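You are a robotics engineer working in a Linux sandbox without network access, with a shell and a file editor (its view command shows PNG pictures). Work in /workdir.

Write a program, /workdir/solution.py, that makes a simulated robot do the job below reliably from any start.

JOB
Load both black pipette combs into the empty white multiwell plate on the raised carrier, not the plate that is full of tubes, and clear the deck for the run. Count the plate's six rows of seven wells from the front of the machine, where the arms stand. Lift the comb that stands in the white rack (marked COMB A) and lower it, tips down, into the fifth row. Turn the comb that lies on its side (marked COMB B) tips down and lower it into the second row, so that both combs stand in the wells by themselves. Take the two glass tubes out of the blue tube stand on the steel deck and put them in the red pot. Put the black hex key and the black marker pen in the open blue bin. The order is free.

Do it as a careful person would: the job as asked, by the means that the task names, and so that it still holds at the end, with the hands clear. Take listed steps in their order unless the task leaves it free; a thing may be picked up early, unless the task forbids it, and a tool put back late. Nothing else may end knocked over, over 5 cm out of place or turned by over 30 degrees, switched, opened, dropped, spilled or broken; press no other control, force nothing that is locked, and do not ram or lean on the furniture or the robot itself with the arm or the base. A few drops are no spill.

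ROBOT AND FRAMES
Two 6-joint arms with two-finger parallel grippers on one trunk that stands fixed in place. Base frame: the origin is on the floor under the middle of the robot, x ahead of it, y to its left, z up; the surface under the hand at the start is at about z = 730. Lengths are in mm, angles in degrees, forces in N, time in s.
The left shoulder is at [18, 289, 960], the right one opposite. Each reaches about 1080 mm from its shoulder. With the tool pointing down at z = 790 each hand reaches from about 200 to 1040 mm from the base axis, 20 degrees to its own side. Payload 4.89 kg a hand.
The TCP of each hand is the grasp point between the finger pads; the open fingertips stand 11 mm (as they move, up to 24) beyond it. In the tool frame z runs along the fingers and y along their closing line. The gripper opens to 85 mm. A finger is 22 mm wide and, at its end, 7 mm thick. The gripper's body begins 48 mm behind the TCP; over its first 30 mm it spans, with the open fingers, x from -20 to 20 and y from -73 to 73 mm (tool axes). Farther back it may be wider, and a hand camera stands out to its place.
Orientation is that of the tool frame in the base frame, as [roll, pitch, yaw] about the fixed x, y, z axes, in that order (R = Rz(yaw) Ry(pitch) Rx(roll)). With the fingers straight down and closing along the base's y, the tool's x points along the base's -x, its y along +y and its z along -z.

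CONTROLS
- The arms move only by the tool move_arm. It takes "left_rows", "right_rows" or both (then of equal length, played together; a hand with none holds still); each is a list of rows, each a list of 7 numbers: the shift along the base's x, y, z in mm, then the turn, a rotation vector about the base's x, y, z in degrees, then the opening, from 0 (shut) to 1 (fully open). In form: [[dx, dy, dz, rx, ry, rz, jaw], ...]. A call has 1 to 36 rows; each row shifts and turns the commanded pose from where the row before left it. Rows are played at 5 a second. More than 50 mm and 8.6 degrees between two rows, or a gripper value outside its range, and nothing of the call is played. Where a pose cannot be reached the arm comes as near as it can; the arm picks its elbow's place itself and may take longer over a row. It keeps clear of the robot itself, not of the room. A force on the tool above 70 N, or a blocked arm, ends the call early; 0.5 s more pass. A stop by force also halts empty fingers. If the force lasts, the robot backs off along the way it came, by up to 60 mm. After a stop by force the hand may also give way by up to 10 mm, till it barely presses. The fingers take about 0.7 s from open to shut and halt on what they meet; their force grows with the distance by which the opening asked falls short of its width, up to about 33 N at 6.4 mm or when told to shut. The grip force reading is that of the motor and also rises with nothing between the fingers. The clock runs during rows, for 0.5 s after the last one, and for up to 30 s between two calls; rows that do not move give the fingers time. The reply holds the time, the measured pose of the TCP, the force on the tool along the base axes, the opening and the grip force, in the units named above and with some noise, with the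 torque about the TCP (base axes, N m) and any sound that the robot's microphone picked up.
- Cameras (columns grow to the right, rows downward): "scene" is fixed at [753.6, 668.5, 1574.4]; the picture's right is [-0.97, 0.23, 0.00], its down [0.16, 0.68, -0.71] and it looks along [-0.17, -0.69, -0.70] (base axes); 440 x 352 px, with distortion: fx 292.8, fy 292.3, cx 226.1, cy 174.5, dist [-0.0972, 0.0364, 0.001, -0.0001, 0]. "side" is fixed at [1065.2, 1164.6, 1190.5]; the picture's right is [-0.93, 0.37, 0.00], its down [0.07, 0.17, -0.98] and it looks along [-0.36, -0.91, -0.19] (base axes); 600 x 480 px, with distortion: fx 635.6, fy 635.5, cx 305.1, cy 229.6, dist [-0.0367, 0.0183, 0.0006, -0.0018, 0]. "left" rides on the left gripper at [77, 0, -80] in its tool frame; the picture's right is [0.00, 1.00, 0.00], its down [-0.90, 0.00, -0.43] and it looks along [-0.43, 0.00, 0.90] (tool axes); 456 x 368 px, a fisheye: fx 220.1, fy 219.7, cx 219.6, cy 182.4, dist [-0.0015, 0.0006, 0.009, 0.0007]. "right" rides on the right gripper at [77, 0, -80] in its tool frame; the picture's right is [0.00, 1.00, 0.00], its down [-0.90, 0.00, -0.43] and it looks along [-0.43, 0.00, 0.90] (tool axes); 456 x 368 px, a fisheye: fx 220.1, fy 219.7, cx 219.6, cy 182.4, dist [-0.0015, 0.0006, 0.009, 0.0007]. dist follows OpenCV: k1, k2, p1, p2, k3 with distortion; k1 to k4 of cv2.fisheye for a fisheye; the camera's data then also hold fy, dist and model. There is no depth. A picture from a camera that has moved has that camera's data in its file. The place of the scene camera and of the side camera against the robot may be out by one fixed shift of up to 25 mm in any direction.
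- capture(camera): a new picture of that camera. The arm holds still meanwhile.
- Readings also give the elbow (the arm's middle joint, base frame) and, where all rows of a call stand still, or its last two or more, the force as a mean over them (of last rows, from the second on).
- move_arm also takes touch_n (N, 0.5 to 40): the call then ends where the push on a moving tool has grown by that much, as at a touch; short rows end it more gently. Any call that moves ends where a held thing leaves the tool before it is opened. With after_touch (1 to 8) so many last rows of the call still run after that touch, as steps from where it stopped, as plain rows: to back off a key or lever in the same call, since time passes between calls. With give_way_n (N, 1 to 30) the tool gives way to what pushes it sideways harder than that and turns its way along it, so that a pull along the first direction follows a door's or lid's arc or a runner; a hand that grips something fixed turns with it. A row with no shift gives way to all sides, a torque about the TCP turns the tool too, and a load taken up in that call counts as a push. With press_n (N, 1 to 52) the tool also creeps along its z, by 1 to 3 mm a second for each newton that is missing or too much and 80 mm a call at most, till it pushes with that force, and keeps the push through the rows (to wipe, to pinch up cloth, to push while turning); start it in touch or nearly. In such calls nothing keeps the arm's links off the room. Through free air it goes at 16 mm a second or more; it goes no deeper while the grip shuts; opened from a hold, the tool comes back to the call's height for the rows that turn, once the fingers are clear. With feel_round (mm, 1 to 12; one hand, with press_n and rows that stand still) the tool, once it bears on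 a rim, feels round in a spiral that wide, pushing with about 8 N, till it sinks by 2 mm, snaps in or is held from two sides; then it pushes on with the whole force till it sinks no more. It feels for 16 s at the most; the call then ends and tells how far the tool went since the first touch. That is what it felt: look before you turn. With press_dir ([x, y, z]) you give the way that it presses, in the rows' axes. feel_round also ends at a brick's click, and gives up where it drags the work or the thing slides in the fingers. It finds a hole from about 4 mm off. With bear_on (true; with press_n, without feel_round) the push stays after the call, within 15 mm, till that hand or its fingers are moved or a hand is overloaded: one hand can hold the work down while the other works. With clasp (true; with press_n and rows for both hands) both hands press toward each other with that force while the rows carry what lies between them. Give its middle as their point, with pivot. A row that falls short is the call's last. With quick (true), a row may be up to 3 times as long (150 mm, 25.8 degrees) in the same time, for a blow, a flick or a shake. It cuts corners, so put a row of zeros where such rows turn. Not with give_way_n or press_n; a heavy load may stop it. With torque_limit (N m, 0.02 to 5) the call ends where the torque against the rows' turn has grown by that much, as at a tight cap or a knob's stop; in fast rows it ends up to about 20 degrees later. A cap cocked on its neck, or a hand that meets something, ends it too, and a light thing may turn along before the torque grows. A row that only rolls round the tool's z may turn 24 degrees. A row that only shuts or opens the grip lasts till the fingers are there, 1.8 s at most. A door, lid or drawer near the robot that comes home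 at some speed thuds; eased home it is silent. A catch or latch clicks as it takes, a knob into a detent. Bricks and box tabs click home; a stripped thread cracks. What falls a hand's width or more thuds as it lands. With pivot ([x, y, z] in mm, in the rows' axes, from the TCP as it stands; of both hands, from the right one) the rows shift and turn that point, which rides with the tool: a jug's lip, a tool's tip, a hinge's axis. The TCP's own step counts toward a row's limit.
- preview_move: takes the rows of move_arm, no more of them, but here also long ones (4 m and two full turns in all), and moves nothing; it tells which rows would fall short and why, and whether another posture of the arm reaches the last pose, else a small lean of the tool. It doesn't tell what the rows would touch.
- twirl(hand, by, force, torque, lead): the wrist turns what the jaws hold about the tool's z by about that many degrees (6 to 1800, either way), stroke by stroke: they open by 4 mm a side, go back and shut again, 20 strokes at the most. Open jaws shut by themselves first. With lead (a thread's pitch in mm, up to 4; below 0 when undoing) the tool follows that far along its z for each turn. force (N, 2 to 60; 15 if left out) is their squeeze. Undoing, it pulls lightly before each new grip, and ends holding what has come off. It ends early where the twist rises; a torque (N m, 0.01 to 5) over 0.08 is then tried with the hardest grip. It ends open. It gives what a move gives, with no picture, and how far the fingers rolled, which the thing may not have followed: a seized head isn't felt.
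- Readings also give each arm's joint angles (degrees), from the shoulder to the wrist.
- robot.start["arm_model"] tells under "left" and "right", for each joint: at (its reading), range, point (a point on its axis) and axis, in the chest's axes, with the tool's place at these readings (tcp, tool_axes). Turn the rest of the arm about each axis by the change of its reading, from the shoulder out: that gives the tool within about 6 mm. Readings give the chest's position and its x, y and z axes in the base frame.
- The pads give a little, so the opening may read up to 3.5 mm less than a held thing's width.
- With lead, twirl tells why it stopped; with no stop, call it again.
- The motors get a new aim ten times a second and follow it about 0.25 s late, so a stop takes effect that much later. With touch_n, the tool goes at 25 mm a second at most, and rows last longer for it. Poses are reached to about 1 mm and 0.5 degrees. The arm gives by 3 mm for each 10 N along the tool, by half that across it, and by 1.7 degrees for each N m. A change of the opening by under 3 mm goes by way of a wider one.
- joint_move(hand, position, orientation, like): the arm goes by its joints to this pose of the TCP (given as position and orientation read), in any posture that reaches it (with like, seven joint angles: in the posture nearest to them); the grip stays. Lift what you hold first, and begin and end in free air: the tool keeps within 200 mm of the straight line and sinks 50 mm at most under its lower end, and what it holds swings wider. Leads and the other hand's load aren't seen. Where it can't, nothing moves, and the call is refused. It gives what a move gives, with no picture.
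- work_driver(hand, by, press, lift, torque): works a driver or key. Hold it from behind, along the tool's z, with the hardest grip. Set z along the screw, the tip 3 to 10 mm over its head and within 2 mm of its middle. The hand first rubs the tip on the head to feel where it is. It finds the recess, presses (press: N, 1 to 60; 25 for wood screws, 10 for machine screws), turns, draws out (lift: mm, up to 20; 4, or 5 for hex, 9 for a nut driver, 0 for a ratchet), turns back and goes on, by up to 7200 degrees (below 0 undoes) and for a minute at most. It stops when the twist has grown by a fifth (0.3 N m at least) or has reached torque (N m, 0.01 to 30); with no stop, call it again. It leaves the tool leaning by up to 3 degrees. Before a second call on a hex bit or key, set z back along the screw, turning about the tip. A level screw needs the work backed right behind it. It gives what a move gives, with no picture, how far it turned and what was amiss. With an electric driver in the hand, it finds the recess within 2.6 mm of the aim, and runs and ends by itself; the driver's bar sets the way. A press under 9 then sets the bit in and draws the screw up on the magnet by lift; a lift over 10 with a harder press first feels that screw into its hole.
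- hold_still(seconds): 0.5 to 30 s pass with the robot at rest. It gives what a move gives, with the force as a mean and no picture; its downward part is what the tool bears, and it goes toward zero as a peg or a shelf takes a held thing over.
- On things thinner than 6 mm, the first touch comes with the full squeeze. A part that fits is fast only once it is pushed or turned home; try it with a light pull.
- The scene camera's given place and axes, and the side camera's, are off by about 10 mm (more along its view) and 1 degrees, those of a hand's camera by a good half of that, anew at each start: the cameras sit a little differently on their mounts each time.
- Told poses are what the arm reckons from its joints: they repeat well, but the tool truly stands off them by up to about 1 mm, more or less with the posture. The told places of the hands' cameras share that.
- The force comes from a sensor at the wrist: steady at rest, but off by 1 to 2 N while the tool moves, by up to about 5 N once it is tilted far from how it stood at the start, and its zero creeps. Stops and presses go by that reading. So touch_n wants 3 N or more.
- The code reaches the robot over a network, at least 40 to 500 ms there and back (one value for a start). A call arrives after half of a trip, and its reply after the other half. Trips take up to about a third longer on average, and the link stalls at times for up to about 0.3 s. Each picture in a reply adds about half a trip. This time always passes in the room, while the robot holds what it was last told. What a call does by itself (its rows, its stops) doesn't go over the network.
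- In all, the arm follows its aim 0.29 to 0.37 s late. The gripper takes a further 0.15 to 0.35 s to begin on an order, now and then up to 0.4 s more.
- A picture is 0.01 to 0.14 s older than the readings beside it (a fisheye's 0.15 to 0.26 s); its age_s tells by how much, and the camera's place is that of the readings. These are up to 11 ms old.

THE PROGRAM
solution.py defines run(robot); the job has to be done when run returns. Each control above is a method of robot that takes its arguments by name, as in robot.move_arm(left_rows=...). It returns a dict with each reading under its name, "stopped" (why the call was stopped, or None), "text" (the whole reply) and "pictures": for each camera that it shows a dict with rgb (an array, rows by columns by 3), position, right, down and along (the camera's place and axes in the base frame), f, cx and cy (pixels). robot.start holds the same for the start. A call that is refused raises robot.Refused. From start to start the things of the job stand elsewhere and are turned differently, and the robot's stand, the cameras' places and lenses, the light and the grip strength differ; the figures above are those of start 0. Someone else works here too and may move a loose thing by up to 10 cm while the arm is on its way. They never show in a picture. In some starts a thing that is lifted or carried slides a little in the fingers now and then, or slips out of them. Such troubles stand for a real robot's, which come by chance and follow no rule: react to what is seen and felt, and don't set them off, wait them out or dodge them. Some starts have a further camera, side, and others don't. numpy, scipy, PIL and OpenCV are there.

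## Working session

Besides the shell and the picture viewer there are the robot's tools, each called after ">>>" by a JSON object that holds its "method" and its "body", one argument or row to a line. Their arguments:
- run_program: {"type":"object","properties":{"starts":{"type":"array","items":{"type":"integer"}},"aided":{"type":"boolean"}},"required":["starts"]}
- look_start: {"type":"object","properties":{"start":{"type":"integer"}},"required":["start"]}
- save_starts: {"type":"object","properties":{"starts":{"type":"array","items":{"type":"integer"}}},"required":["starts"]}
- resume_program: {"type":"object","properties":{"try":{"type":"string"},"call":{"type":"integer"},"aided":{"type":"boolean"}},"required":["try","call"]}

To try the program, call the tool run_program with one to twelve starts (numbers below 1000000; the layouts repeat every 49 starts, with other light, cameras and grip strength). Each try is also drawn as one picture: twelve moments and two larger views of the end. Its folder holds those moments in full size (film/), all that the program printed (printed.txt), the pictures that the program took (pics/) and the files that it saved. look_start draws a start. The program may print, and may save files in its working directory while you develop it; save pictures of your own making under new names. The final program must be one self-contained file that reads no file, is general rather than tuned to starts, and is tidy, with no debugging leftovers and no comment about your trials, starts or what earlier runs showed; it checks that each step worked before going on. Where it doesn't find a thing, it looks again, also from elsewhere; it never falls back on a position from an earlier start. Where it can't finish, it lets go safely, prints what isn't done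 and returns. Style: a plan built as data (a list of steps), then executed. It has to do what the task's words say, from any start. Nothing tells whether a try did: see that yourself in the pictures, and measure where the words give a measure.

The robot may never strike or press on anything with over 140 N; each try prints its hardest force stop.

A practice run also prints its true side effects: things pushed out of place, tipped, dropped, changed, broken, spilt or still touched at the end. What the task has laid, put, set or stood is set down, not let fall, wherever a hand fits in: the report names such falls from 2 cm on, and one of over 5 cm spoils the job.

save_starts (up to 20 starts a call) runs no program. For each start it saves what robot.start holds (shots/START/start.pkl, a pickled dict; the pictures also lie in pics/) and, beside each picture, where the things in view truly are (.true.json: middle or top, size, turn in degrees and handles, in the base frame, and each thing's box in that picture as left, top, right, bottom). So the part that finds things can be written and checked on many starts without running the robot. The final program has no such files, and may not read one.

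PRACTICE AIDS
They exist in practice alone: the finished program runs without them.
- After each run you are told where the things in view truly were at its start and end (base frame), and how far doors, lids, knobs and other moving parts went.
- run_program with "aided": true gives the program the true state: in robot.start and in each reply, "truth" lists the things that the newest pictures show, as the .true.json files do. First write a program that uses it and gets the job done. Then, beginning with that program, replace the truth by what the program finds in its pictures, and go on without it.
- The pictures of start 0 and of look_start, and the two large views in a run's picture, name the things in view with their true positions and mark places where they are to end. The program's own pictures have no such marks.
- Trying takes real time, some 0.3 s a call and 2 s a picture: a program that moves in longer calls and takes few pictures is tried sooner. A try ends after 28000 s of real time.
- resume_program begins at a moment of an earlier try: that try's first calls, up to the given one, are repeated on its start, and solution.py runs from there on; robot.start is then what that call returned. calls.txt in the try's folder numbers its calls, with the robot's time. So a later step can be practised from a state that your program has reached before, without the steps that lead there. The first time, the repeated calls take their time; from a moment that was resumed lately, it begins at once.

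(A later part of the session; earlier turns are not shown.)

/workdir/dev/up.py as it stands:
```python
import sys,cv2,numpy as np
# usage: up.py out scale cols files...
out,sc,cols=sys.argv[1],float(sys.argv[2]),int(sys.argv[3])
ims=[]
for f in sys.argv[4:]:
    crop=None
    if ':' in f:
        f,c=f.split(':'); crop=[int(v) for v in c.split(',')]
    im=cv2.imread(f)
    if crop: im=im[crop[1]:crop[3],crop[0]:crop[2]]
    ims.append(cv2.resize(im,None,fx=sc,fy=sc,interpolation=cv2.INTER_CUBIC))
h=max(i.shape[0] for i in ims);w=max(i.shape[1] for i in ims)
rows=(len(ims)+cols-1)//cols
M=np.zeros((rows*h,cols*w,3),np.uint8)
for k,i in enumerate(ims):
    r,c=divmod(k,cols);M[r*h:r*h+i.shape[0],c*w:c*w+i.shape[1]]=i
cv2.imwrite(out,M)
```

View /workdir/tmp/a.png

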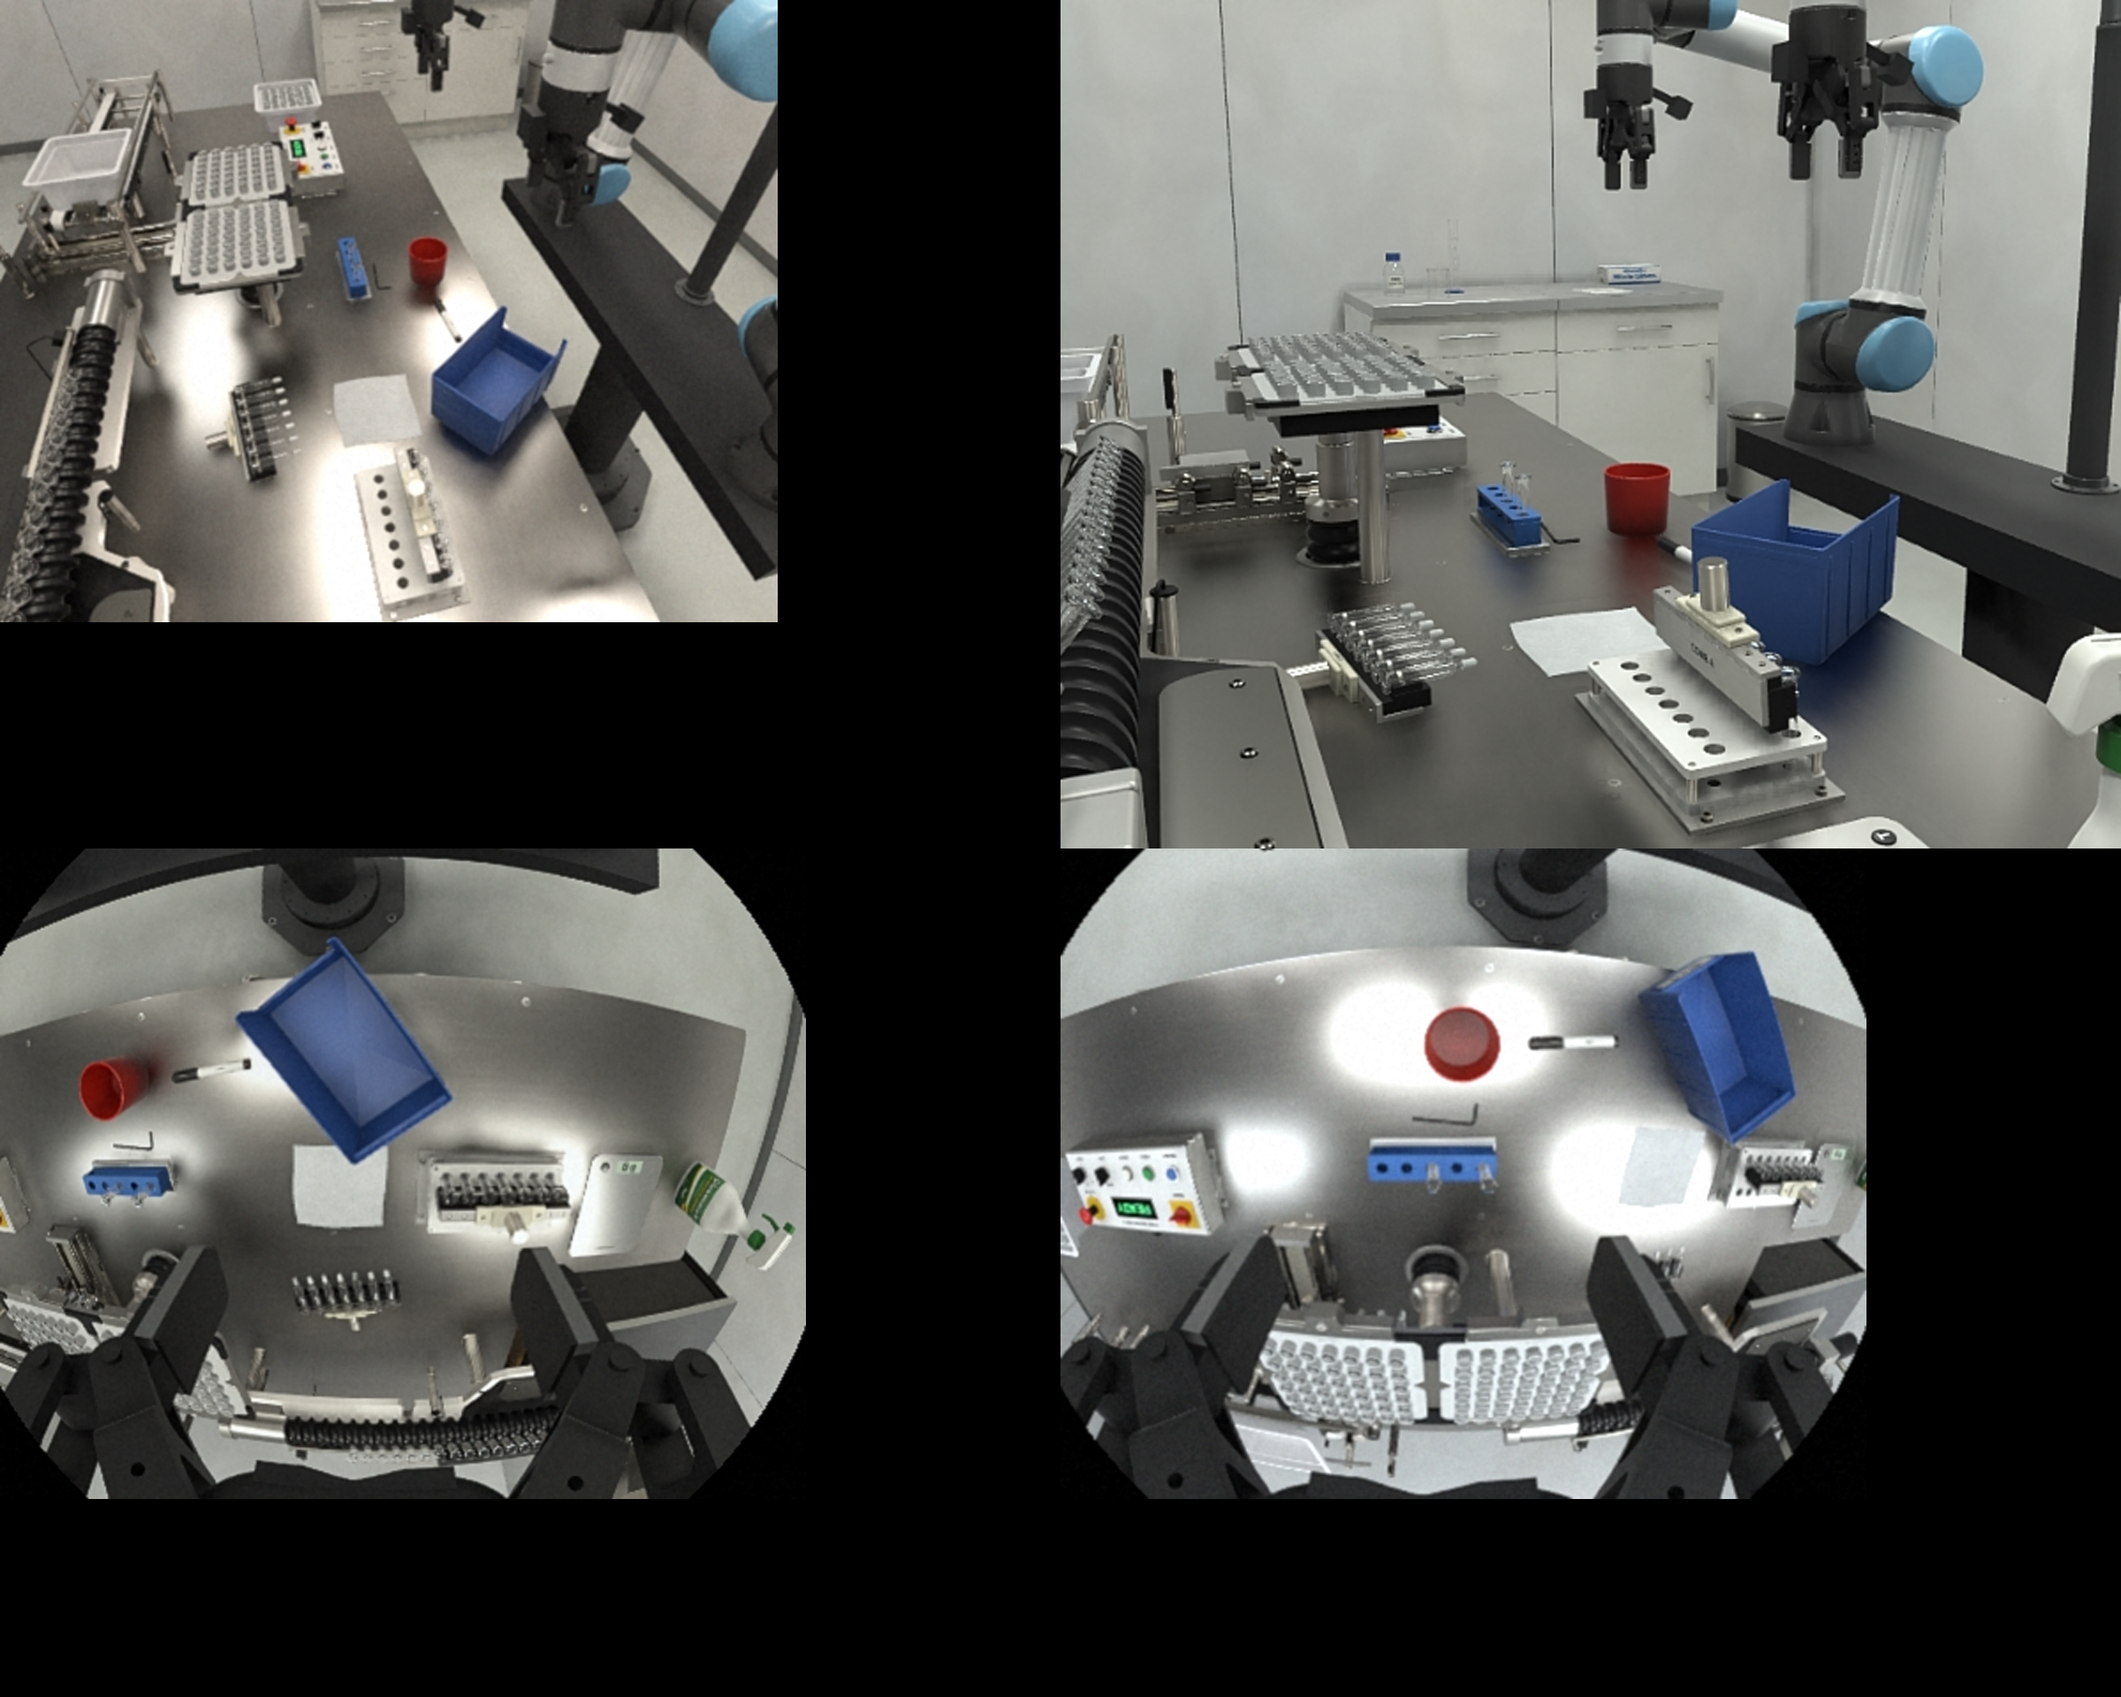

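```bash
cd /workdir; python3 dev/up.py tmp/a.png 5 2 shots/0/pics/000_side.png:270,300,460,480 shots/0/pics/000_side.png:110,300,300,480 shots/0/pics/000_side.png:70,170,260,350 shots/0/pics/000_side.png:220,220,410,400; python3 dev/up.py tmp/b.png 1 4 shots/{1,2,3,4,5,6,7,8,9,10,11,12}/pics/000_scene.png
```

```text
(no output)
```

View /workdir/tmp/a.png

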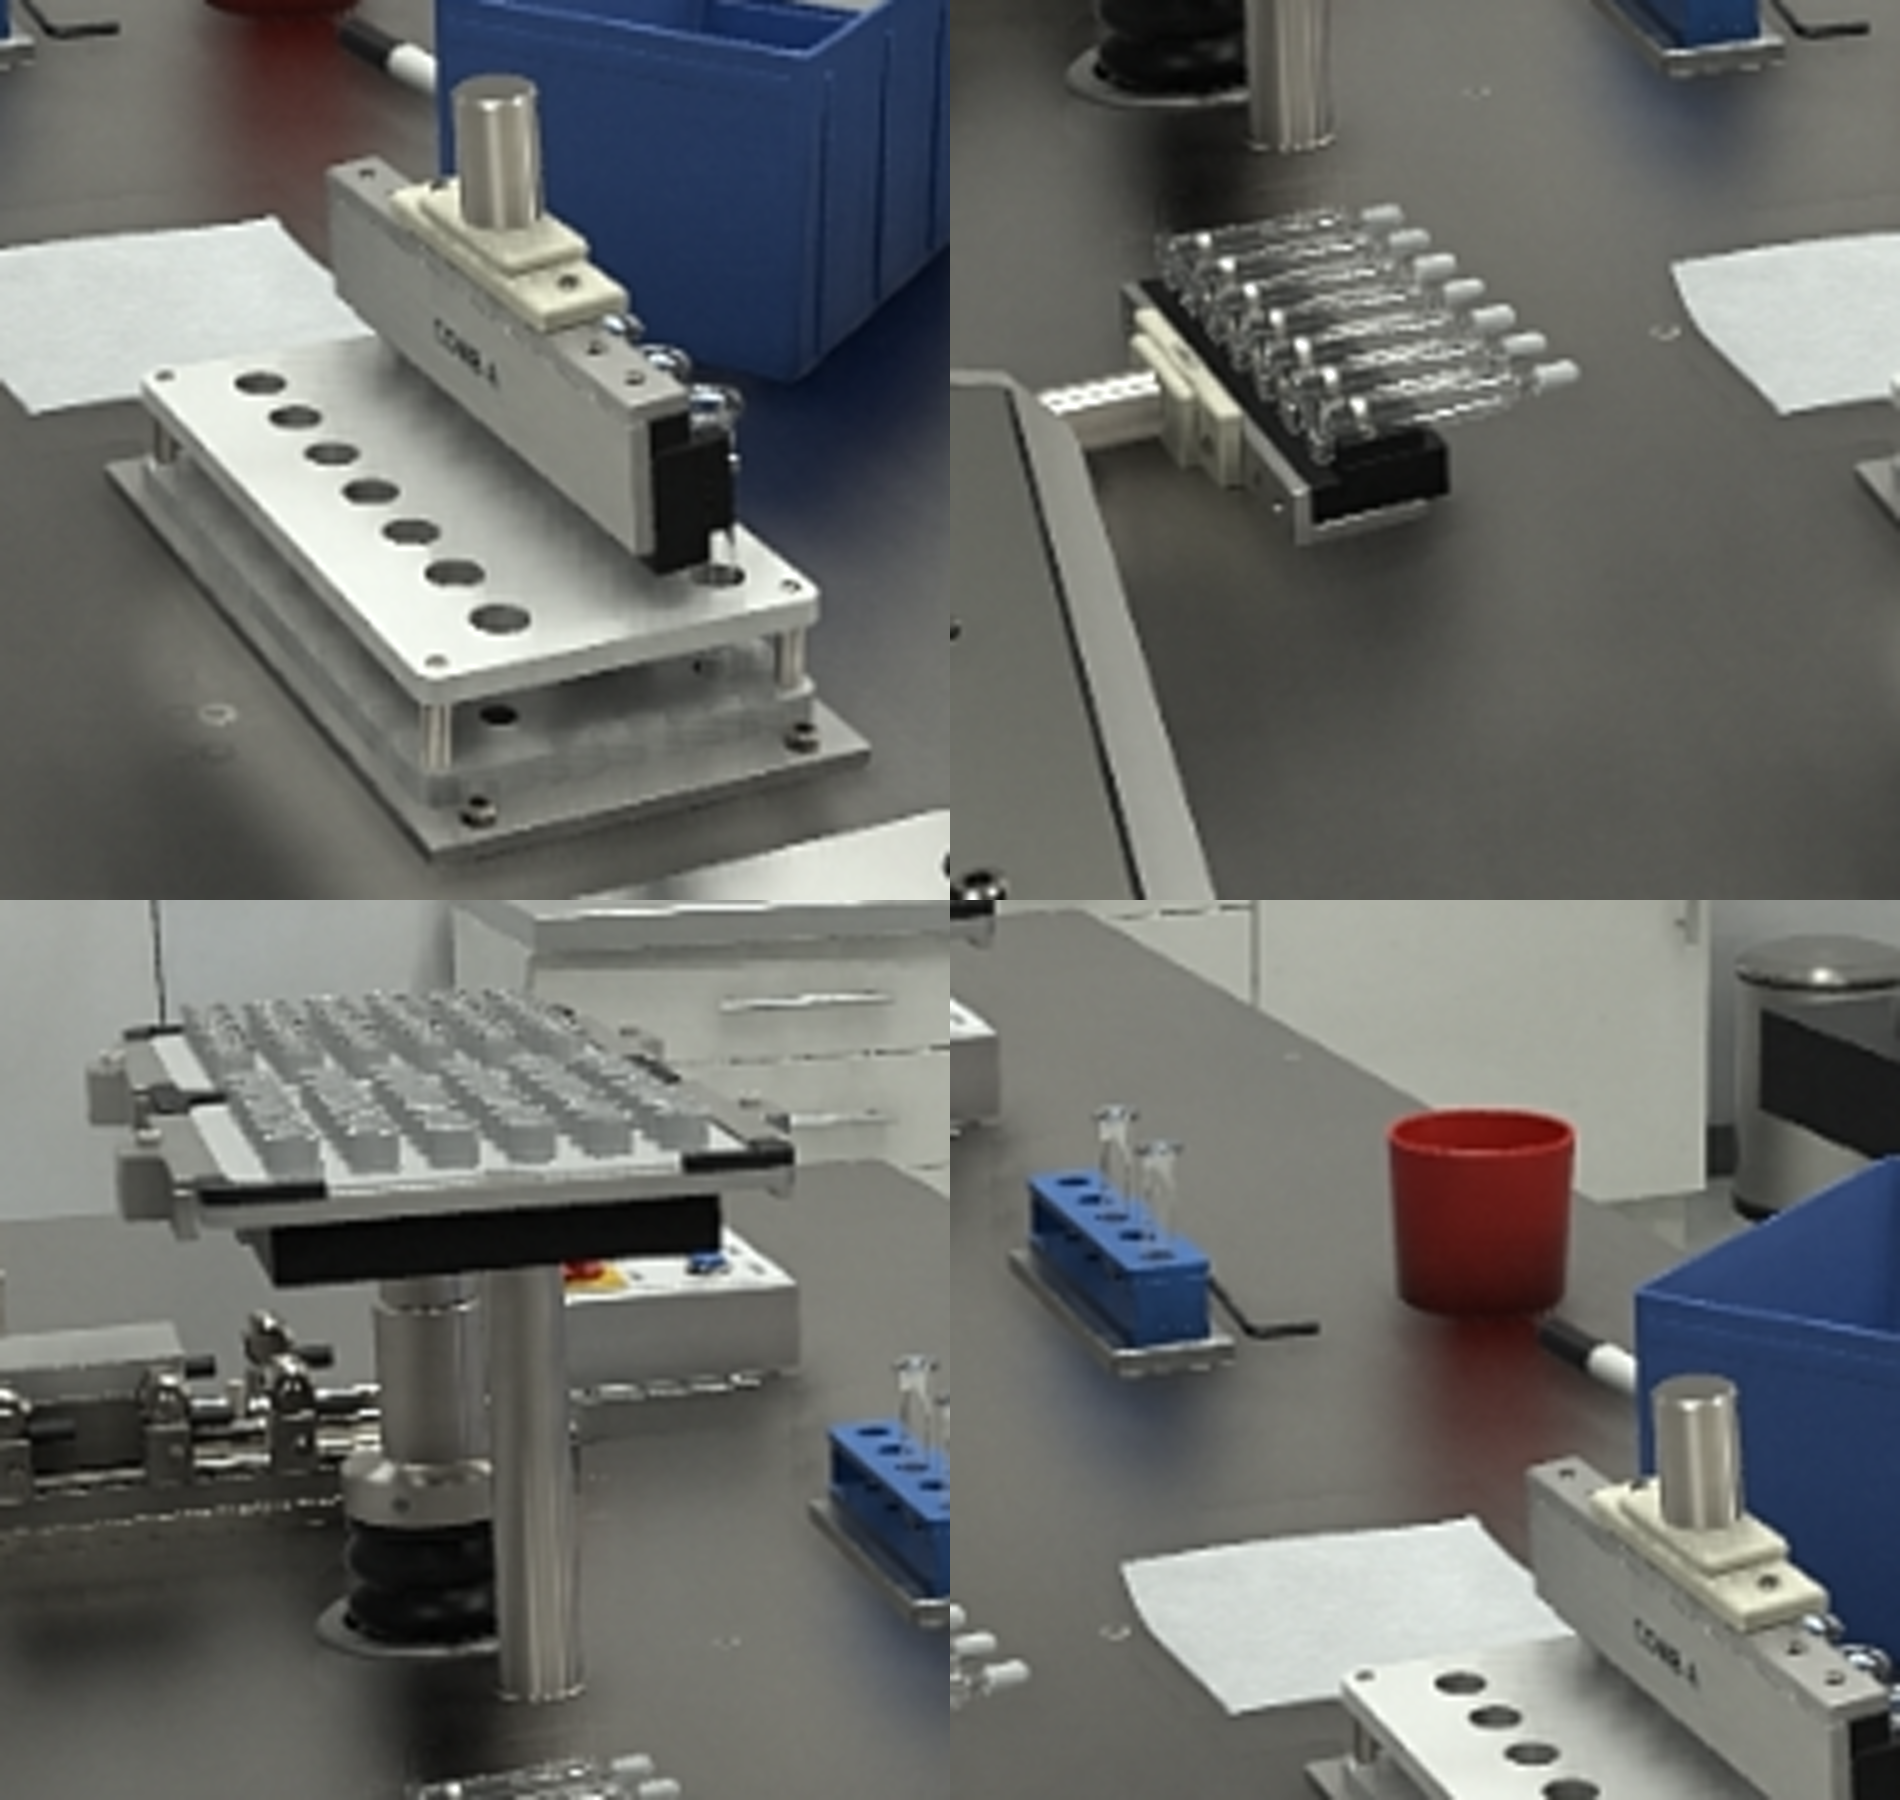

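View /workdir/tmp/b.png

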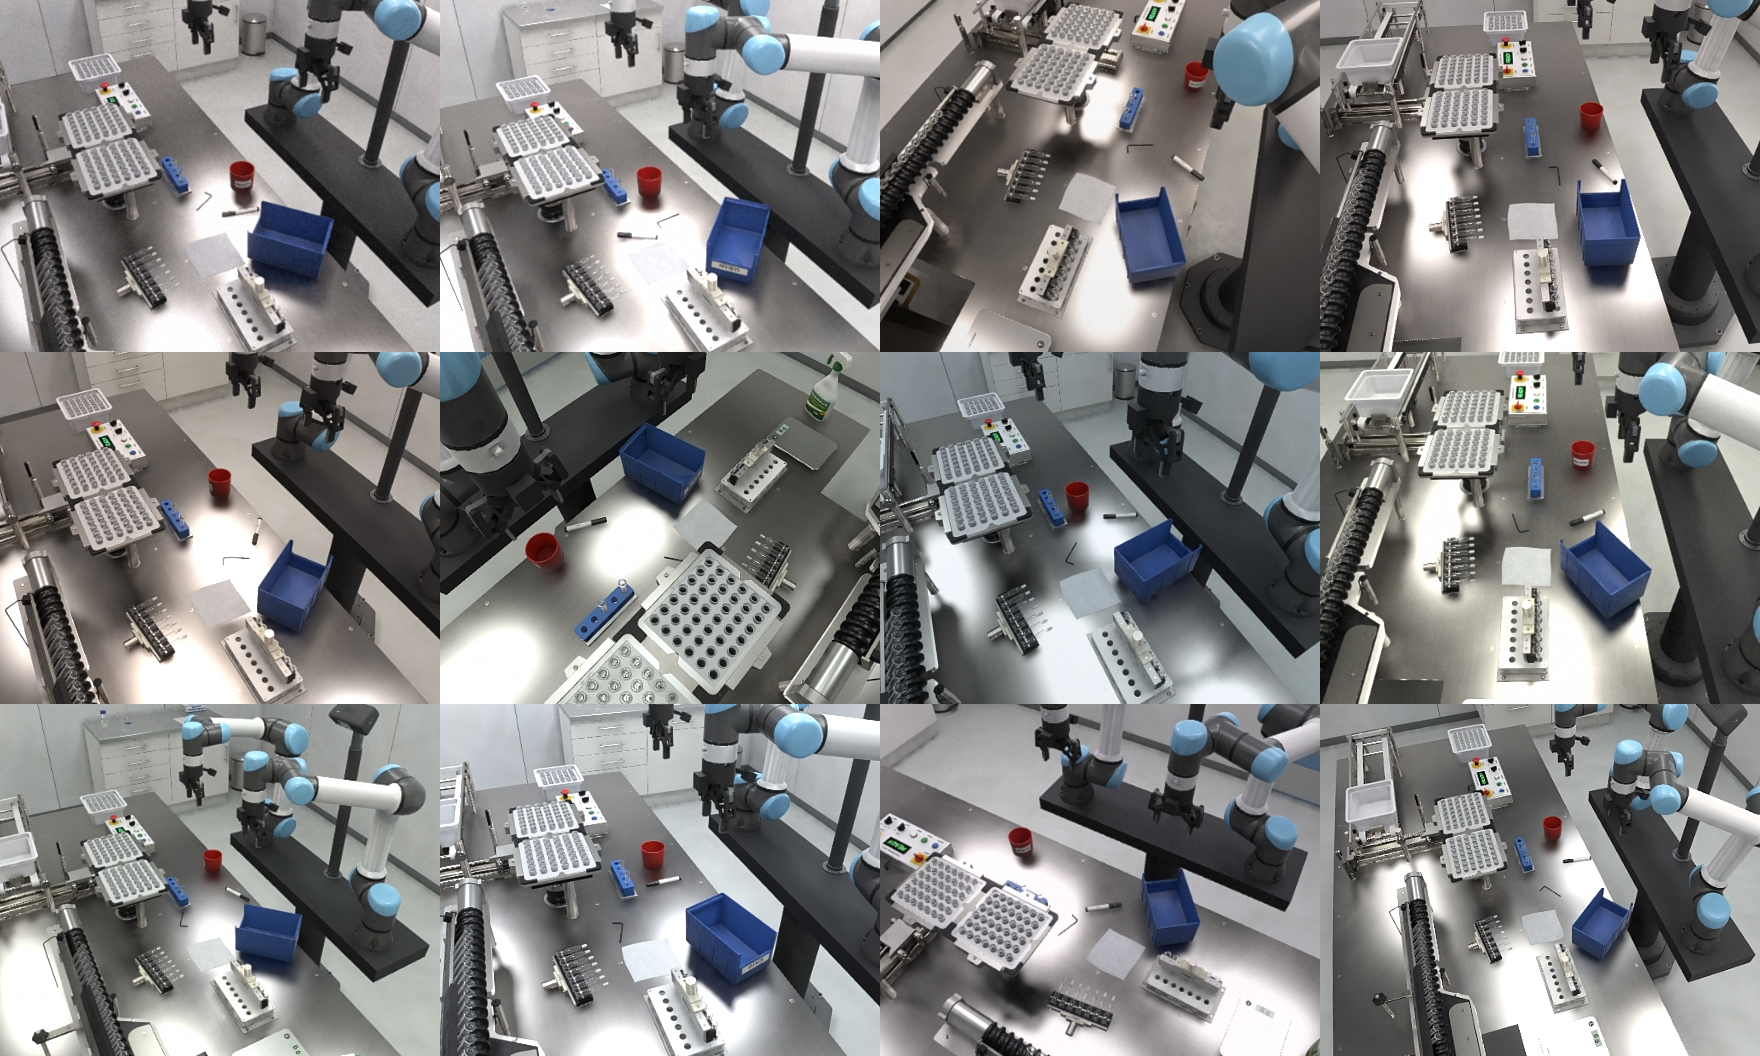

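```bash
cd /workdir; cat > dev/base.py <<'E'
import numpy as np, pickle
from scipy.spatial.transform import Rotation as Rot
def rotm(rpy): return Rot.from_euler('xyz',rpy,degrees=True).as_matrix()
def down(yaw=0,pitch=0,roll=0):
    # tool down, camera on the robot's side at yaw 0; pitch>0 tips the fingers toward +x
    R0=np.diag([-1.,1,-1])
    return Rot.from_euler('z',yaw,degrees=True).as_matrix()@Rot.from_euler('y',-pitch,degrees=True).as_matrix()@Rot.from_euler('x',roll,degrees=True).as_matrix()@R0
class Rig:
    def __init__(s,robot):
        s.r=robot; s.last=robot.start; s.log=[]
        s.p={h:np.array(robot.start[h+'_position'],float) for h in('left','right')}
        s.R={h:rotm(robot.start[h+'_orientation']) for h in('left','right')}
        s.j={h:min(1.,robot.start[h+'_finger_gap']/85) for h in('left','right')}
    def rows(s,h,p,R,jaw,step=40,ang=7):
        d=np.array(p,float)-s.p[h]; rv=Rot.from_matrix(R@s.R[h].T).as_rotvec(degrees=True)
        n=max(1,int(np.ceil(max(np.linalg.norm(d)/step,np.linalg.norm(rv)/ang))))
        return [list(d/n)+list(rv/n)+[jaw] for _ in range(n)]
    def go(s,h,p=None,R=None,jaw=None,step=40,ang=7,still=0,**kw):
        p=s.p[h] if p is None else np.array(p,float); R=s.R[h] if R is None else R; jaw=s.j[h] if jaw is None else jaw
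        rows=s.rows(h,p,R,jaw,step,ang)+[[0]*6+[jaw]]*still
        for i in range(0,len(rows),36):
            o=s.r.move_arm(**{h+'_rows':[[float(v) for v in r] for r in rows[i:i+36]]},**kw)
            s.last=o
            if o['stopped']: break
        s.j[h]=jaw
        if o['stopped']:
            s.p[h]=np.array(o[h+'_position']); s.R[h]=rotm(o[h+'_orientation'])
        else: s.p[h]=p; s.R[h]=R
        e=np.array(o[h+'_position'])-p
        print(h,'t',o['time'],'pos',o[h+'_position'],'err',e.round(1),'aerr',round(np.degrees(Rot.from_matrix(rotm(o[h+'_orientation'])@R.T).magnitude()),2),'F',o[h+'_contact_force'],'T',o[h+'_wrist_torque'],'gap',o[h+'_finger_gap'],o[h+'_grasp_force'],'q',o[h+'_joint angles'],o['stopped'],list(o['pictures']) if 'pictures' in o else None)
        return o
    def cap(s,c,tag=''):
        o=s.r.capture(camera=c); o['tag']=tag; s.log.append(o); return o
    def save(s,name='log.pkl'): pickle.dump(s.log,open(name,'wb'))
E
cat > dev/e1.py <<'E'
def run(robot):
    g=Rig(robot)
    print(robot.start.get('truth'))
    o=g.go('right',[700,-183,1200],down())
    print(o['text']); print(o.keys())
    o=g.cap('right','plate'); print(o['text']); print(o.keys())
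    g.go('right',[880,-183,1130],down()); g.cap('right','plate')
    g.go('right',[880,-183,1080],down(0,-25)); g.cap('right','plate')
    g.go('right',[800,-183,1060],down(0,0)); g.cap('right','plate')
    g.go('right',[880,-183,1130],down(90)); g.cap('right','plate')
    g.go('right',[880,-183,1130],down(0))
    g.go('right',[880,-300,1130],down(-90)); g.cap('right','plate')
    g.go('right',[600,-300,1130],down(0))
    g.go('right',[620,-270,900],down(0)); g.cap('right','stand')
    g.go('right',[560,-270,850],down(0,20)); g.cap('right','stand')
    g.go('right',[478,-292,1200],down(0))
    g.go('left',[650,340,1020],down(0)); g.cap('left','A')
    g.go('left',[560,340,920],down(0,45)); g.cap('left','A')
    g.go('left',[650,340,1020],down(0))
    g.go('left',[650,340,1000],down(90)); g.cap('left','A')
    g.go('left',[650,340,1000],down(0))
    g.go('left',[650,340,1000],down(-90)); g.cap('left','A')
    g.go('left',[900,120,950],down(0)); g.cap('left','B')
    g.go('left',[930,100,850],down(0)); g.cap('left','B')
    g.go('left',[930,100,850],down(-90)); g.cap('left','B')
    g.go('left',[930,100,950],down(0))
    g.go('left',[448,155,1200],down(0))
    g.save()
E
cat dev/base.py dev/e1.py > solution.py
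```

```text
(no output)
```

>>> {"method": "run_program", "body": {
  "starts": [0],
  "aided": true
}}

```text
start 0: the program ran to its end; ended at 61 s after 37 calls; force stops 0; side effects: none; picture: runs/004_start0/film.png
truly, at the start (base frame, mm): pipette comb middle [650.0, 340.0, 815.0], turned -90.0 degrees; left plate fifth row top [926.0, -183.0, 964.0], turned -90.0 degrees; pipette comb middle [915.0, 91.0, 751.0], turned -82.0 degrees; left plate second row top [836.0, -183.0, 964.0], turned -90.0 degrees; glass tube middle [650.0, -236.0, 788.0], turned -90.0 degrees; reject pot middle [471.0, -270.0, 773.0], turned 15.0 degrees; glass tube middle [650.0, -308.0, 788.0], turned -90.0 degrees; hex key middle [581.0, -291.0, 732.0], turned 84.0 degrees; parts bin middle [441.0, 115.0, 792.0], turned -54.0 degrees; marker pen middle [469.0, -106.0, 739.0], turned -84.0 degrees; glass tube middle [805.0, -350.0, 955.0], turned -90.0 degrees; glass tube middle [805.0, -378.0, 955.0], turned -90.0 degrees; glass tube middle [805.0, -407.0, 955.0], turned -90.0 degrees; glass tube middle [805.0, -435.0, 955.0], turned -90.0 degrees; glass tube middle [836.0, -350.0, 955.0], turned -90.0 degrees; glass tube middle [836.0, -378.0, 955.0], turned -90.0 degrees
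truly, at the end (base frame, mm): pipette comb middle [650.0, 340.0, 815.0], turned -90.0 degrees; left plate fifth row top [926.0, -183.0, 964.0], turned -90.0 degrees; pipette comb middle [915.0, 91.0, 751.0], turned -82.0 degrees; left plate second row top [836.0, -183.0, 964.0], turned -90.0 degrees; glass tube middle [650.0, -236.0, 788.0], turned -90.0 degrees; reject pot middle [471.0, -270.0, 773.0], turned 15.0 degrees; glass tube middle [650.0, -308.0, 788.0], turned -90.0 degrees; hex key middle [581.0, -291.0, 732.0], turned 84.0 degrees; parts bin middle [441.0, 115.0, 792.0], turned -54.0 degrees; marker pen middle [469.0, -106.0, 739.0], turned -84.0 degrees
truly, parts that move: plate carrier turns from 0 (shut) to 180 (open) degrees: 0 at the start, 0 to 0 on the way, 0 at the end; digital scale tare button slides from 0 (shut) to 2 (open) mm: -0 at the start, -0 to -0 on the way, -0 at the end
 None []
right t 23.3 pos [571.8, -261.8, 964.6] err [-48.2   8.2  64.6] aerr 25.69 F [-0.7, 0.7, 2.0] T [-0.08, 0.0, -0.01] gap 85.3 0.0 q [1.6, 2.2, 0.0, 126.0, 152.9, 87.7, -4.7] None []
right t 24.9 pos [511.9, -262.7, 914.2] err [-48.1   7.3  64.2] aerr 25.78 F [0.1, 1.2, 0.7] T [-0.08, 0.08, -0.05] gap 85.3 0.1 q [1.9, 9.3, 0.0, 148.7, 202.6, 88.1, -5.1] None []
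right t 28.0 pos [429.8, -284.1, 1263.7] err [-48.2   7.9  63.7] aerr 25.87 F [0.1, 0.9, 0.8] T [-0.1, 0.05, 0.0] gap 85.3 0.0 q [-2.5, -28.7, 0.0, 102.6, 98.3, 85.7, -8.6] None []
left t 30.5 pos [649.7, 339.8, 1020.3] err [-0.3 -0.2  0.3] aerr 0.2 F [0.3, 0.1, 0.1] T [-0.02, 0.03, 0.03] gap 85.3 0.1 q [-5.3, 14.2, 0.0, 92.0, 106.0, 90.0, -5.3] None []
left t 32.9 pos [558.5, 339.7, 920.6] err [-1.5 -0.3  0.6] aerr 0.1 F [-2.9, 1.3, -1.4] T [-0.15, -0.44, -0.21] gap 85.3 0.2 q [-9.6, 10.3, 0.0, 145.2, 200.1, 83.3, -6.8] None []
left t 35.3 pos [649.6, 340.0, 1020.8] err [-0.4  0.   0.8] aerr 0.1 F [0.0, -0.1, -0.1] T [0.02, -0.01, 0.0] gap 85.3 0.1 q [-5.3, 14.1, 0.0, 92.2, 106.2, 89.9, -5.3] None []
left t 38.6 pos [649.8, 340.1, 1000.9] err [-0.2  0.1  0.9] aerr 0.22 F [-0.2, 0.3, 0.8] T [-0.04, -0.03, 0.01] gap 85.3 0.0 q [-5.2, 14.9, 0.0, 94.2, 109.1, 90.1, 84.9] None []
left t 42.2 pos [649.8, 340.1, 1001.2] err [-0.2  0.1  1.2] aerr 0.14 F [0.1, 0.1, 0.5] T [-0.02, 0.01, 0.02] gap 85.3 0.1 q [-5.3, 14.9, 0.0, 94.0, 108.9, 89.9, -5.4] None []
left t 45.6 pos [650.0, 339.8, 1001.3] err [ 0.  -0.2  1.3] aerr 0.33 F [-0.1, -0.1, 0.7] T [0.02, -0.03, 0.01] gap 85.3 0.0 q [-5.2, 15.0, 0.0, 93.9, 108.8, 90.1, -95.0] None []
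left t 50.0 pos [899.3, 121.1, 952.2] err [-0.7  1.1  2.2] aerr 0.25 F [0.2, 0.0, 0.2] T [-0.01, 0.01, 0.02] gap 85.3 0.1 q [11.0, 70.4, 0.0, 6.1, 76.3, 90.2, 10.9] None []
left t 52.2 pos [913.7, 110.2, 895.6] err [-16.3  10.2  45.6] aerr 0.42 F [0.0, 0.1, 0.4] T [-0.02, -0.03, 0.01] gap 85.3 0.2 q [11.5, 74.7, 0.0, 5.8, 80.9, 90.2, 11.4] None []
left t 55.8 pos [913.8, 110.2, 895.0] err [-16.2  10.2  45. ] aerr 0.51 F [-0.3, -0.1, 0.4] T [0.02, -0.05, 0.01] gap 85.3 0.1 q [11.3, 76.6, 0.0, 1.9, 78.6, 89.5, -78.8] None []
left t 57.1 pos [912.5, 110.5, 906.5] err [-17.5  10.5 -43.5] aerr 79.4 F [0.0, 0.2, 0.1] T [-0.03, 0.0, 0.0] gap 85.3 0.0 q [11.3, 76.2, 0.0, 1.2, 77.7, 89.5, -68.1] None []
left t 60.8 pos [430.2, 165.7, 1156.5] err [-17.8  10.7 -43.5] aerr 79.5 F [0.0, -0.5, 0.4] T [0.09, -0.01, -0.01] gap 85.3 0.1 q [16.9, -8.9, 0.0, 96.3, 88.0, 89.6, -62.6] None []
```

```bash
cd /workdir; ls runs/004_start0 runs/004_start0/*/; cut -c1-400 runs/004_start0/printed.txt; cat runs/004_start0/calls.txt | cut -c1-200 | head -20
```

```text
runs/004_start0:
calls.txt
film
film.png
log.pkl
pics
printed.txt
solution.py

runs/004_start0/film/:
00_0s.png
01_5s.png
02_11s.png
03_18s.png
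04_23s.png
05_31s.png
06_31s.png
07_39s.png
08_46s.png
09_52s.png
10_61s.png
11_61s.png

runs/004_start0/pics/:
000_left.json
000_left.png
000_right.json
000_right.png
000_scene.json
000_scene.png
000_side.json
000_side.png
002_right.json
002_right.png
004_right.json
004_right.png
007_right.json
007_right.png
009_right.json
009_right.png
012_right.json
012_right.png
016_right.json
016_right.png
020_right.json
020_right.png
022_right.json
022_right.png
026_left.json
026_left.png
028_left.json
028_left.png
032_left.json
032_left.png
036_left.json
036_left.png
038_left.json
038_left.png
041_left.json
041_left.png
043_left.json
043_left.png
[{'name': 'pipette comb', 'centre': [650.0, 340.0, 815.0], 'size': [202.0, 43.0, 161.0], 'yaw': -90.0, 'tilt': 5, 'foot_top_z': [733.0, 897.0], 'handles': [[662.0, 340.0, 874.0]]}, {'name': 'left plate fifth row', 'top': [926.0, -183.0, 964.0], 'size': [188.0, 17.0], 'yaw': -90.0}, {'name': 'pipette comb', 'centre': [915.0, 91.0, 751.0], 'size': [202.0, 43.0, 161.0], 'yaw': -82.0, 'tilt': 90, 'foo
right t 2.1 pos [699.7, -182.9, 1199.5] err [-0.3  0.1 -0.5] aerr 0.14 F [-0.9, 1.1, -0.5] T [-0.14, -0.11, 0.0] gap 85.3 0.0 q [9.0, 26.7, 0.0, 48.2, 74.8, 90.0, 9.1] None []
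time: 2.1
left_position: [448.0, 155.6, 1222.6]
left_orientation: [179.8, 0.0, -180.0]
left_contact_force: [-0.1, 0.3, 0.5]
left_wrist_torque: [-0.04, -0.02, 0.02]
left_finger_gap: 85.3
left_grasp_force: 0.1
left_joint angles: [17.8, -4.5, 0.0, 82.5, 78.0, 90.2, 17.8]
left_elbow: [26.1, 422.9, 1384.1]
right_position: [699.7, -182.9, 1199.5]
right_orientation: [180.0, -0.1, 179.9]
right_contact_force: [-0.9, 1.1, -0.5]
right_wrist_torque: [-0.14, -0.11, 0.0]
right_finger_gap: 85.3
right_grasp_force: 0.0
right_joint angles: [9.0, 26.7, 0.0, 48.2, 74.8, 90.0, 9.1]
right_elbow: [247.8, -383.1, 1340.1]
right joints allow a turn about the tool's z of: [160.0, -180.0]
chest position: [0.0, 0.0, 960.0]
chest axes: [[1.0, 0.0001, 0.0], [-0.0001, 1.0, 0.0], [0.0, 0.0, 1.0]]
dict_keys(['stopped', 'text', 'time', 'left_position', 'left_orientation', 'left_contact_force', 'left_wrist_torque', 'left_finger_gap', 'left_grasp_force', 'left_joint angles', 'left_elbow', 'right_position', 'right_orientation', 'right_contact_force', 'right_wrist_torque', 'right_finger_gap', 'right_grasp_force', 'right_joint angles', 'right_elbow', "right joints allow a turn about the tool's z 
taken
dict_keys(['stopped', 'text', 'taken', 'truth', 'pictures', 'tag'])
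right t 4.0 pos [833.3, -183.9, 1146.1] err [-46.7  -0.9  16.1] aerr 0.33 F [-0.9, 0.2, 0.2] T [-0.03, -0.14, 0.0] gap 85.3 0.1 q [7.4, 57.9, 0.0, 1.1, 59.3, 90.0, 7.5] None []
right t 5.2 pos [831.9, -183.3, 1144.4] err [-48.1  -0.3  64.4] aerr 24.8 F [-0.1, 0.2, -0.1] T [0.0, -0.01, 0.02] gap 85.3 0.1 q [7.4, 57.5, 0.0, 2.1, 59.5, 89.8, 7.5] None []
right t 7.1 pos [752.1, -183.7, 1123.5] err [-47.9  -0.7  63.5] aerr 24.8 F [0.4, 0.4, 0.9] T [-0.04, 0.09, 0.02] gap 85.3 0.2 q [9.6, 19.7, 0.0, 78.9, 123.1, 93.8, 8.8] None []
right t 10.8 pos [833.2, -183.9, 1193.6] err [-46.8  -0.9  63.6] aerr 24.7 F [-0.8, 2.2, 1.0] T [-0.33, -0.08, -0.07] gap 85.3 0.0 q [0.1, 50.4, 0.0, 11.7, 61.9, 65.3, -90.1] None []
right t 14.4 pos [832.4, -183.8, 1194.8] err [-47.6  -0.8  64.8] aerr 24.9 F [-0.1, 0.4, 0.3] T [-0.02, 0.0, 0.03] gap 85.3 0.1 q [8.4, 30.8, 0.0, 52.3, 107.9, 93.0, 7.7] None []
right t 17.7 pos [831.7, -292.0, 1193.7] err [-48.3   8.   63.7] aerr 25.8 F [0.0, -0.7, -0.9] T [0.07, -0.02, 0.05] gap 85.3 0.1 q [7.0, 53.6, 0.0, 5.8, 60.0, 114.8, 89.7] None []
right t 21.4 pos [551.8, -292.4, 1193.3] err [-48.2   7.6  63.3] aerr 25.81 F [0.5, 1.6, 0.9] T [-0.2, 0.12, -0.05] gap 85.3 0.0 q [-2.8, -13.4, 0.0, 103.7, 114.9, 85.8, -8.7] None []
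right t 23.3 pos [571.8, -261.8, 964.6] err [-48.2   8.2  64.6] aerr 25.69 F [-0.7, 0.7, 2.0] T [-0.08, 0.0, -0.01] gap 85.3 0.0 q [1.6, 2.2, 0.0, 126.0, 152.9, 87.7, -4.7] None []
right t 24.9 pos [511.9, -262.7, 914.2] err [-48.1   7.3  64.2] aerr 25.78 F [0.1, 1.2, 0.7] T [-0.08, 0.08, -0.05] gap 85.3 0.1 q [1.9, 9.3, 0.0, 148.7, 202.6, 88.1, -5.1] None []
right t 28.0 pos [429.8, -284.1, 1263.7] err [-48.2   7.9  63.7] aerr 25.87 F [0.1, 0.9, 0.8] T [-0.1, 0.05, 0.0] gap 85.3 0.0 q [-2.5, -28.7, 0.0, 102.6, 98.3, 85.7, -8.6] None []
left t 30.5 pos [649.7, 339.8, 1020.3] err [-0.3 -0.2  0.3] aerr 0.2 F [0.3, 0.1, 0.1] T [-0.02, 0.03, 0.03] gap 85.3 0.1 q [-5.3, 14.2, 0.0, 92.0, 106.0, 90.0, -5.3] None []
left t 32.9 pos [558.5, 339.7, 920.6] err [-1.5 -0.3  0.6] aerr 0.1 F [-2.9, 1.3, -1.4] T [-0.15, -0.44, -0.21] gap 85.3 0.2 q [-9.6, 10.3, 0.0, 145.2, 200.1, 83.3, -6.8] None []
left t 35.3 pos [649.6, 340.0, 1020.8] err [-0.4  0.   0.8] aerr 0.1 F [0.0, -0.1, -0.1] T [0.02, -0.01, 0.0] gap 85.3 0.1 q [-5.3, 14.1, 0.0, 92.2, 106.2, 89.9, -5.3] None []
left t 38.6 pos [649.8, 340.1, 1000.9] err [-0.2  0.1  0.9] aerr 0.22 F [-0.2, 0.3, 0.8] T [-0.04, -0.03, 0.01] gap 85.3 0.0 q [-5.2, 14.9, 0.0, 94.2, 109.1, 90.1, 84.9] None []
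left t 42.2 pos [649.8, 340.1, 1001.2] err [-0.2  0.1  1.2] aerr 0.14 F [0.1, 0.1, 0.5] T [-0.02, 0.01, 0.02] gap 85.3 0.1 q [-5.3, 14.9, 0.0, 94.0, 108.9, 89.9, -5.4] None []
left t 45.6 pos [650.0, 339.8, 1001.3] err [ 0.  -0.2  1.3] aerr 0.33 F [-0.1, -0.1, 0.7] T [0.02, -0.03, 0.01] gap 85.3 0.0 q [-5.2, 15.0, 0.0, 93.9, 108.8, 90.1, -95.0] None []
left t 50.0 pos [899.3, 121.1, 952.2] err [-0.7  1.1  2.2] aerr 0.25 F [0.2, 0.0, 0.2] T [-0.01, 0.01, 0.02] gap 85.3 0.1 q [11.0, 70.4, 0.0, 6.1, 76.3, 90.2, 10.9] None []
left t 52.2 pos [913.7, 110.2, 895.6] err [-16.3  10.2  45.6] aerr 0.42 F [0.0, 0.1, 0.4] T [-0.02, -0.03, 0.01] gap 85.3 0.2 q [11.5, 74.7, 0.0, 5.8, 80.9, 90.2, 11.4] None []
left t 55.8 pos [913.8, 110.2, 895.0] err [-16.2  10.2  45. ] aerr 0.51 F [-0.3, -0.1, 0.4] T [0.02, -0.05, 0.01] gap 85.3 0.1 q [11.3, 76.6, 0.0, 1.9, 78.6, 89.5, -78.8] None []
left t 57.1 pos [912.5, 110.5, 906.5] err [-17.5  10.5 -43.5] aerr 79.4 F [0.0, 0.2, 0.1] T [-0.03, 0.0, 0.0] gap 85.3 0.0 q [11.3, 76.2, 0.0, 1.2, 77.7, 89.5, -68.1] None []
left t 60.8 pos [430.2, 165.7, 1156.5] err [-17.8  10.7 -43.5] aerr 79.5 F [0.0, -0.5, 0.4] T [0.09, -0.01, -0.01] gap 85.3 0.1 q [16.9, -8.9, 0.0, 96.3, 88.0, 89.6, -62.6] None []
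1 2.1 s move_arm
2 2.3 s capture
3 4.0 s move_arm
4 4.2 s capture
5 5.2 s move_arm
6 5.3 s capture
7 7.1 s move_arm
8 7.3 s capture
9 10.8 s move_arm
10 10.9 s capture
11 14.4 s move_arm
12 17.7 s move_arm
13 17.9 s capture
14 21.4 s move_arm
15 23.3 s move_arm
16 23.5 s capture
17 24.9 s move_arm
18 25.0 s capture
19 28.0 s move_arm
20 30.5 s move_arm
```

View /workdir/runs/004_start0/film.png

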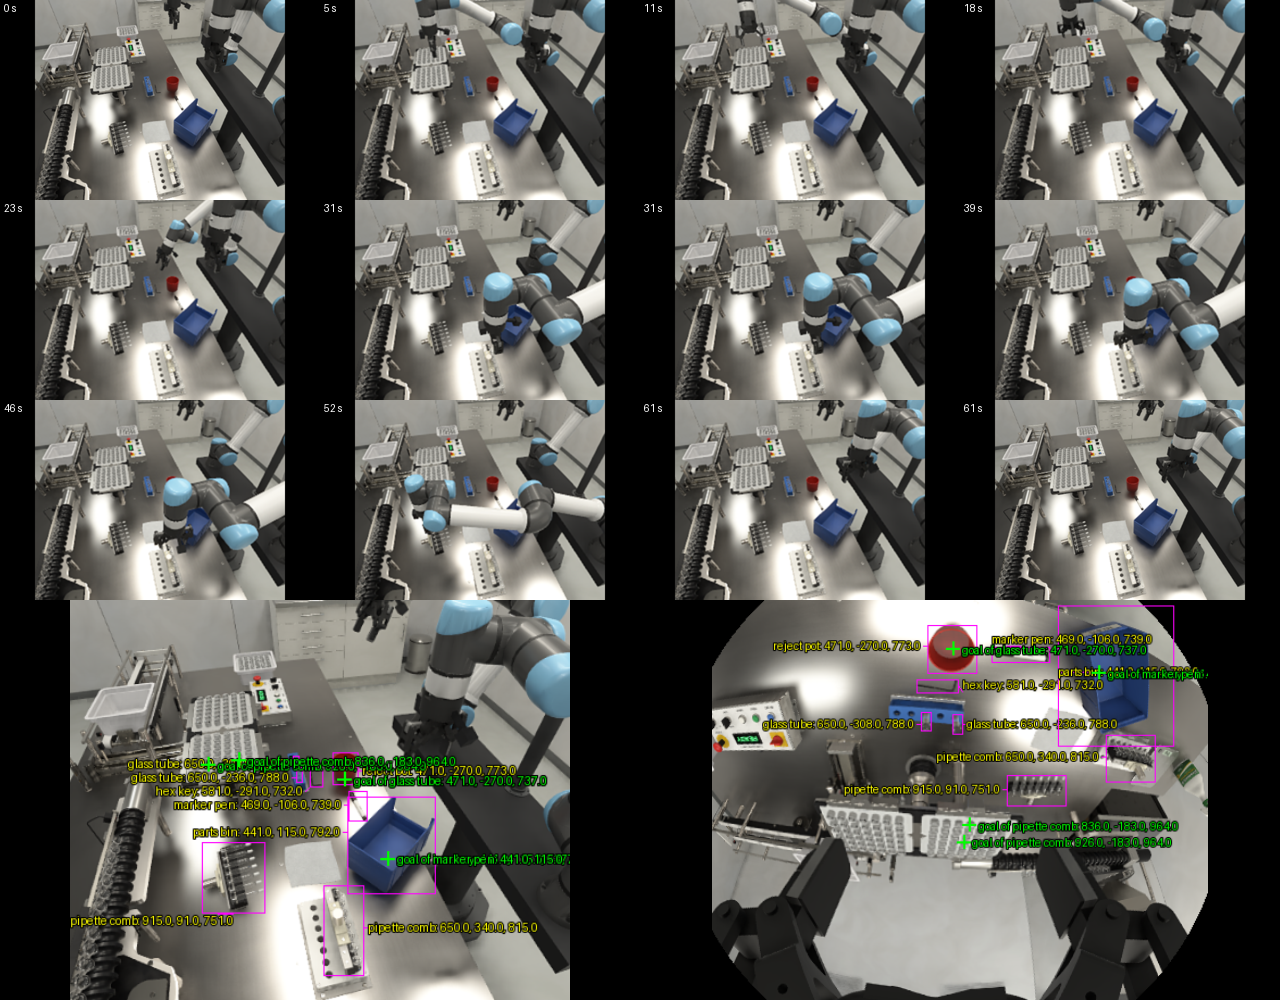

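```bash
cd /workdir; P=runs/004_start0/pics; python3 dev/up.py tmp/a.png 2 2 $P/{002,004,012,020}_right.png; python3 dev/up.py tmp/b.png 2 2 $P/{026,028,032,036}_left.png;  python3 dev/up.py tmp/c.png 2 2 $P/{038,041,043}_left.png $P/022_right.png
```

```text
(no output)
```

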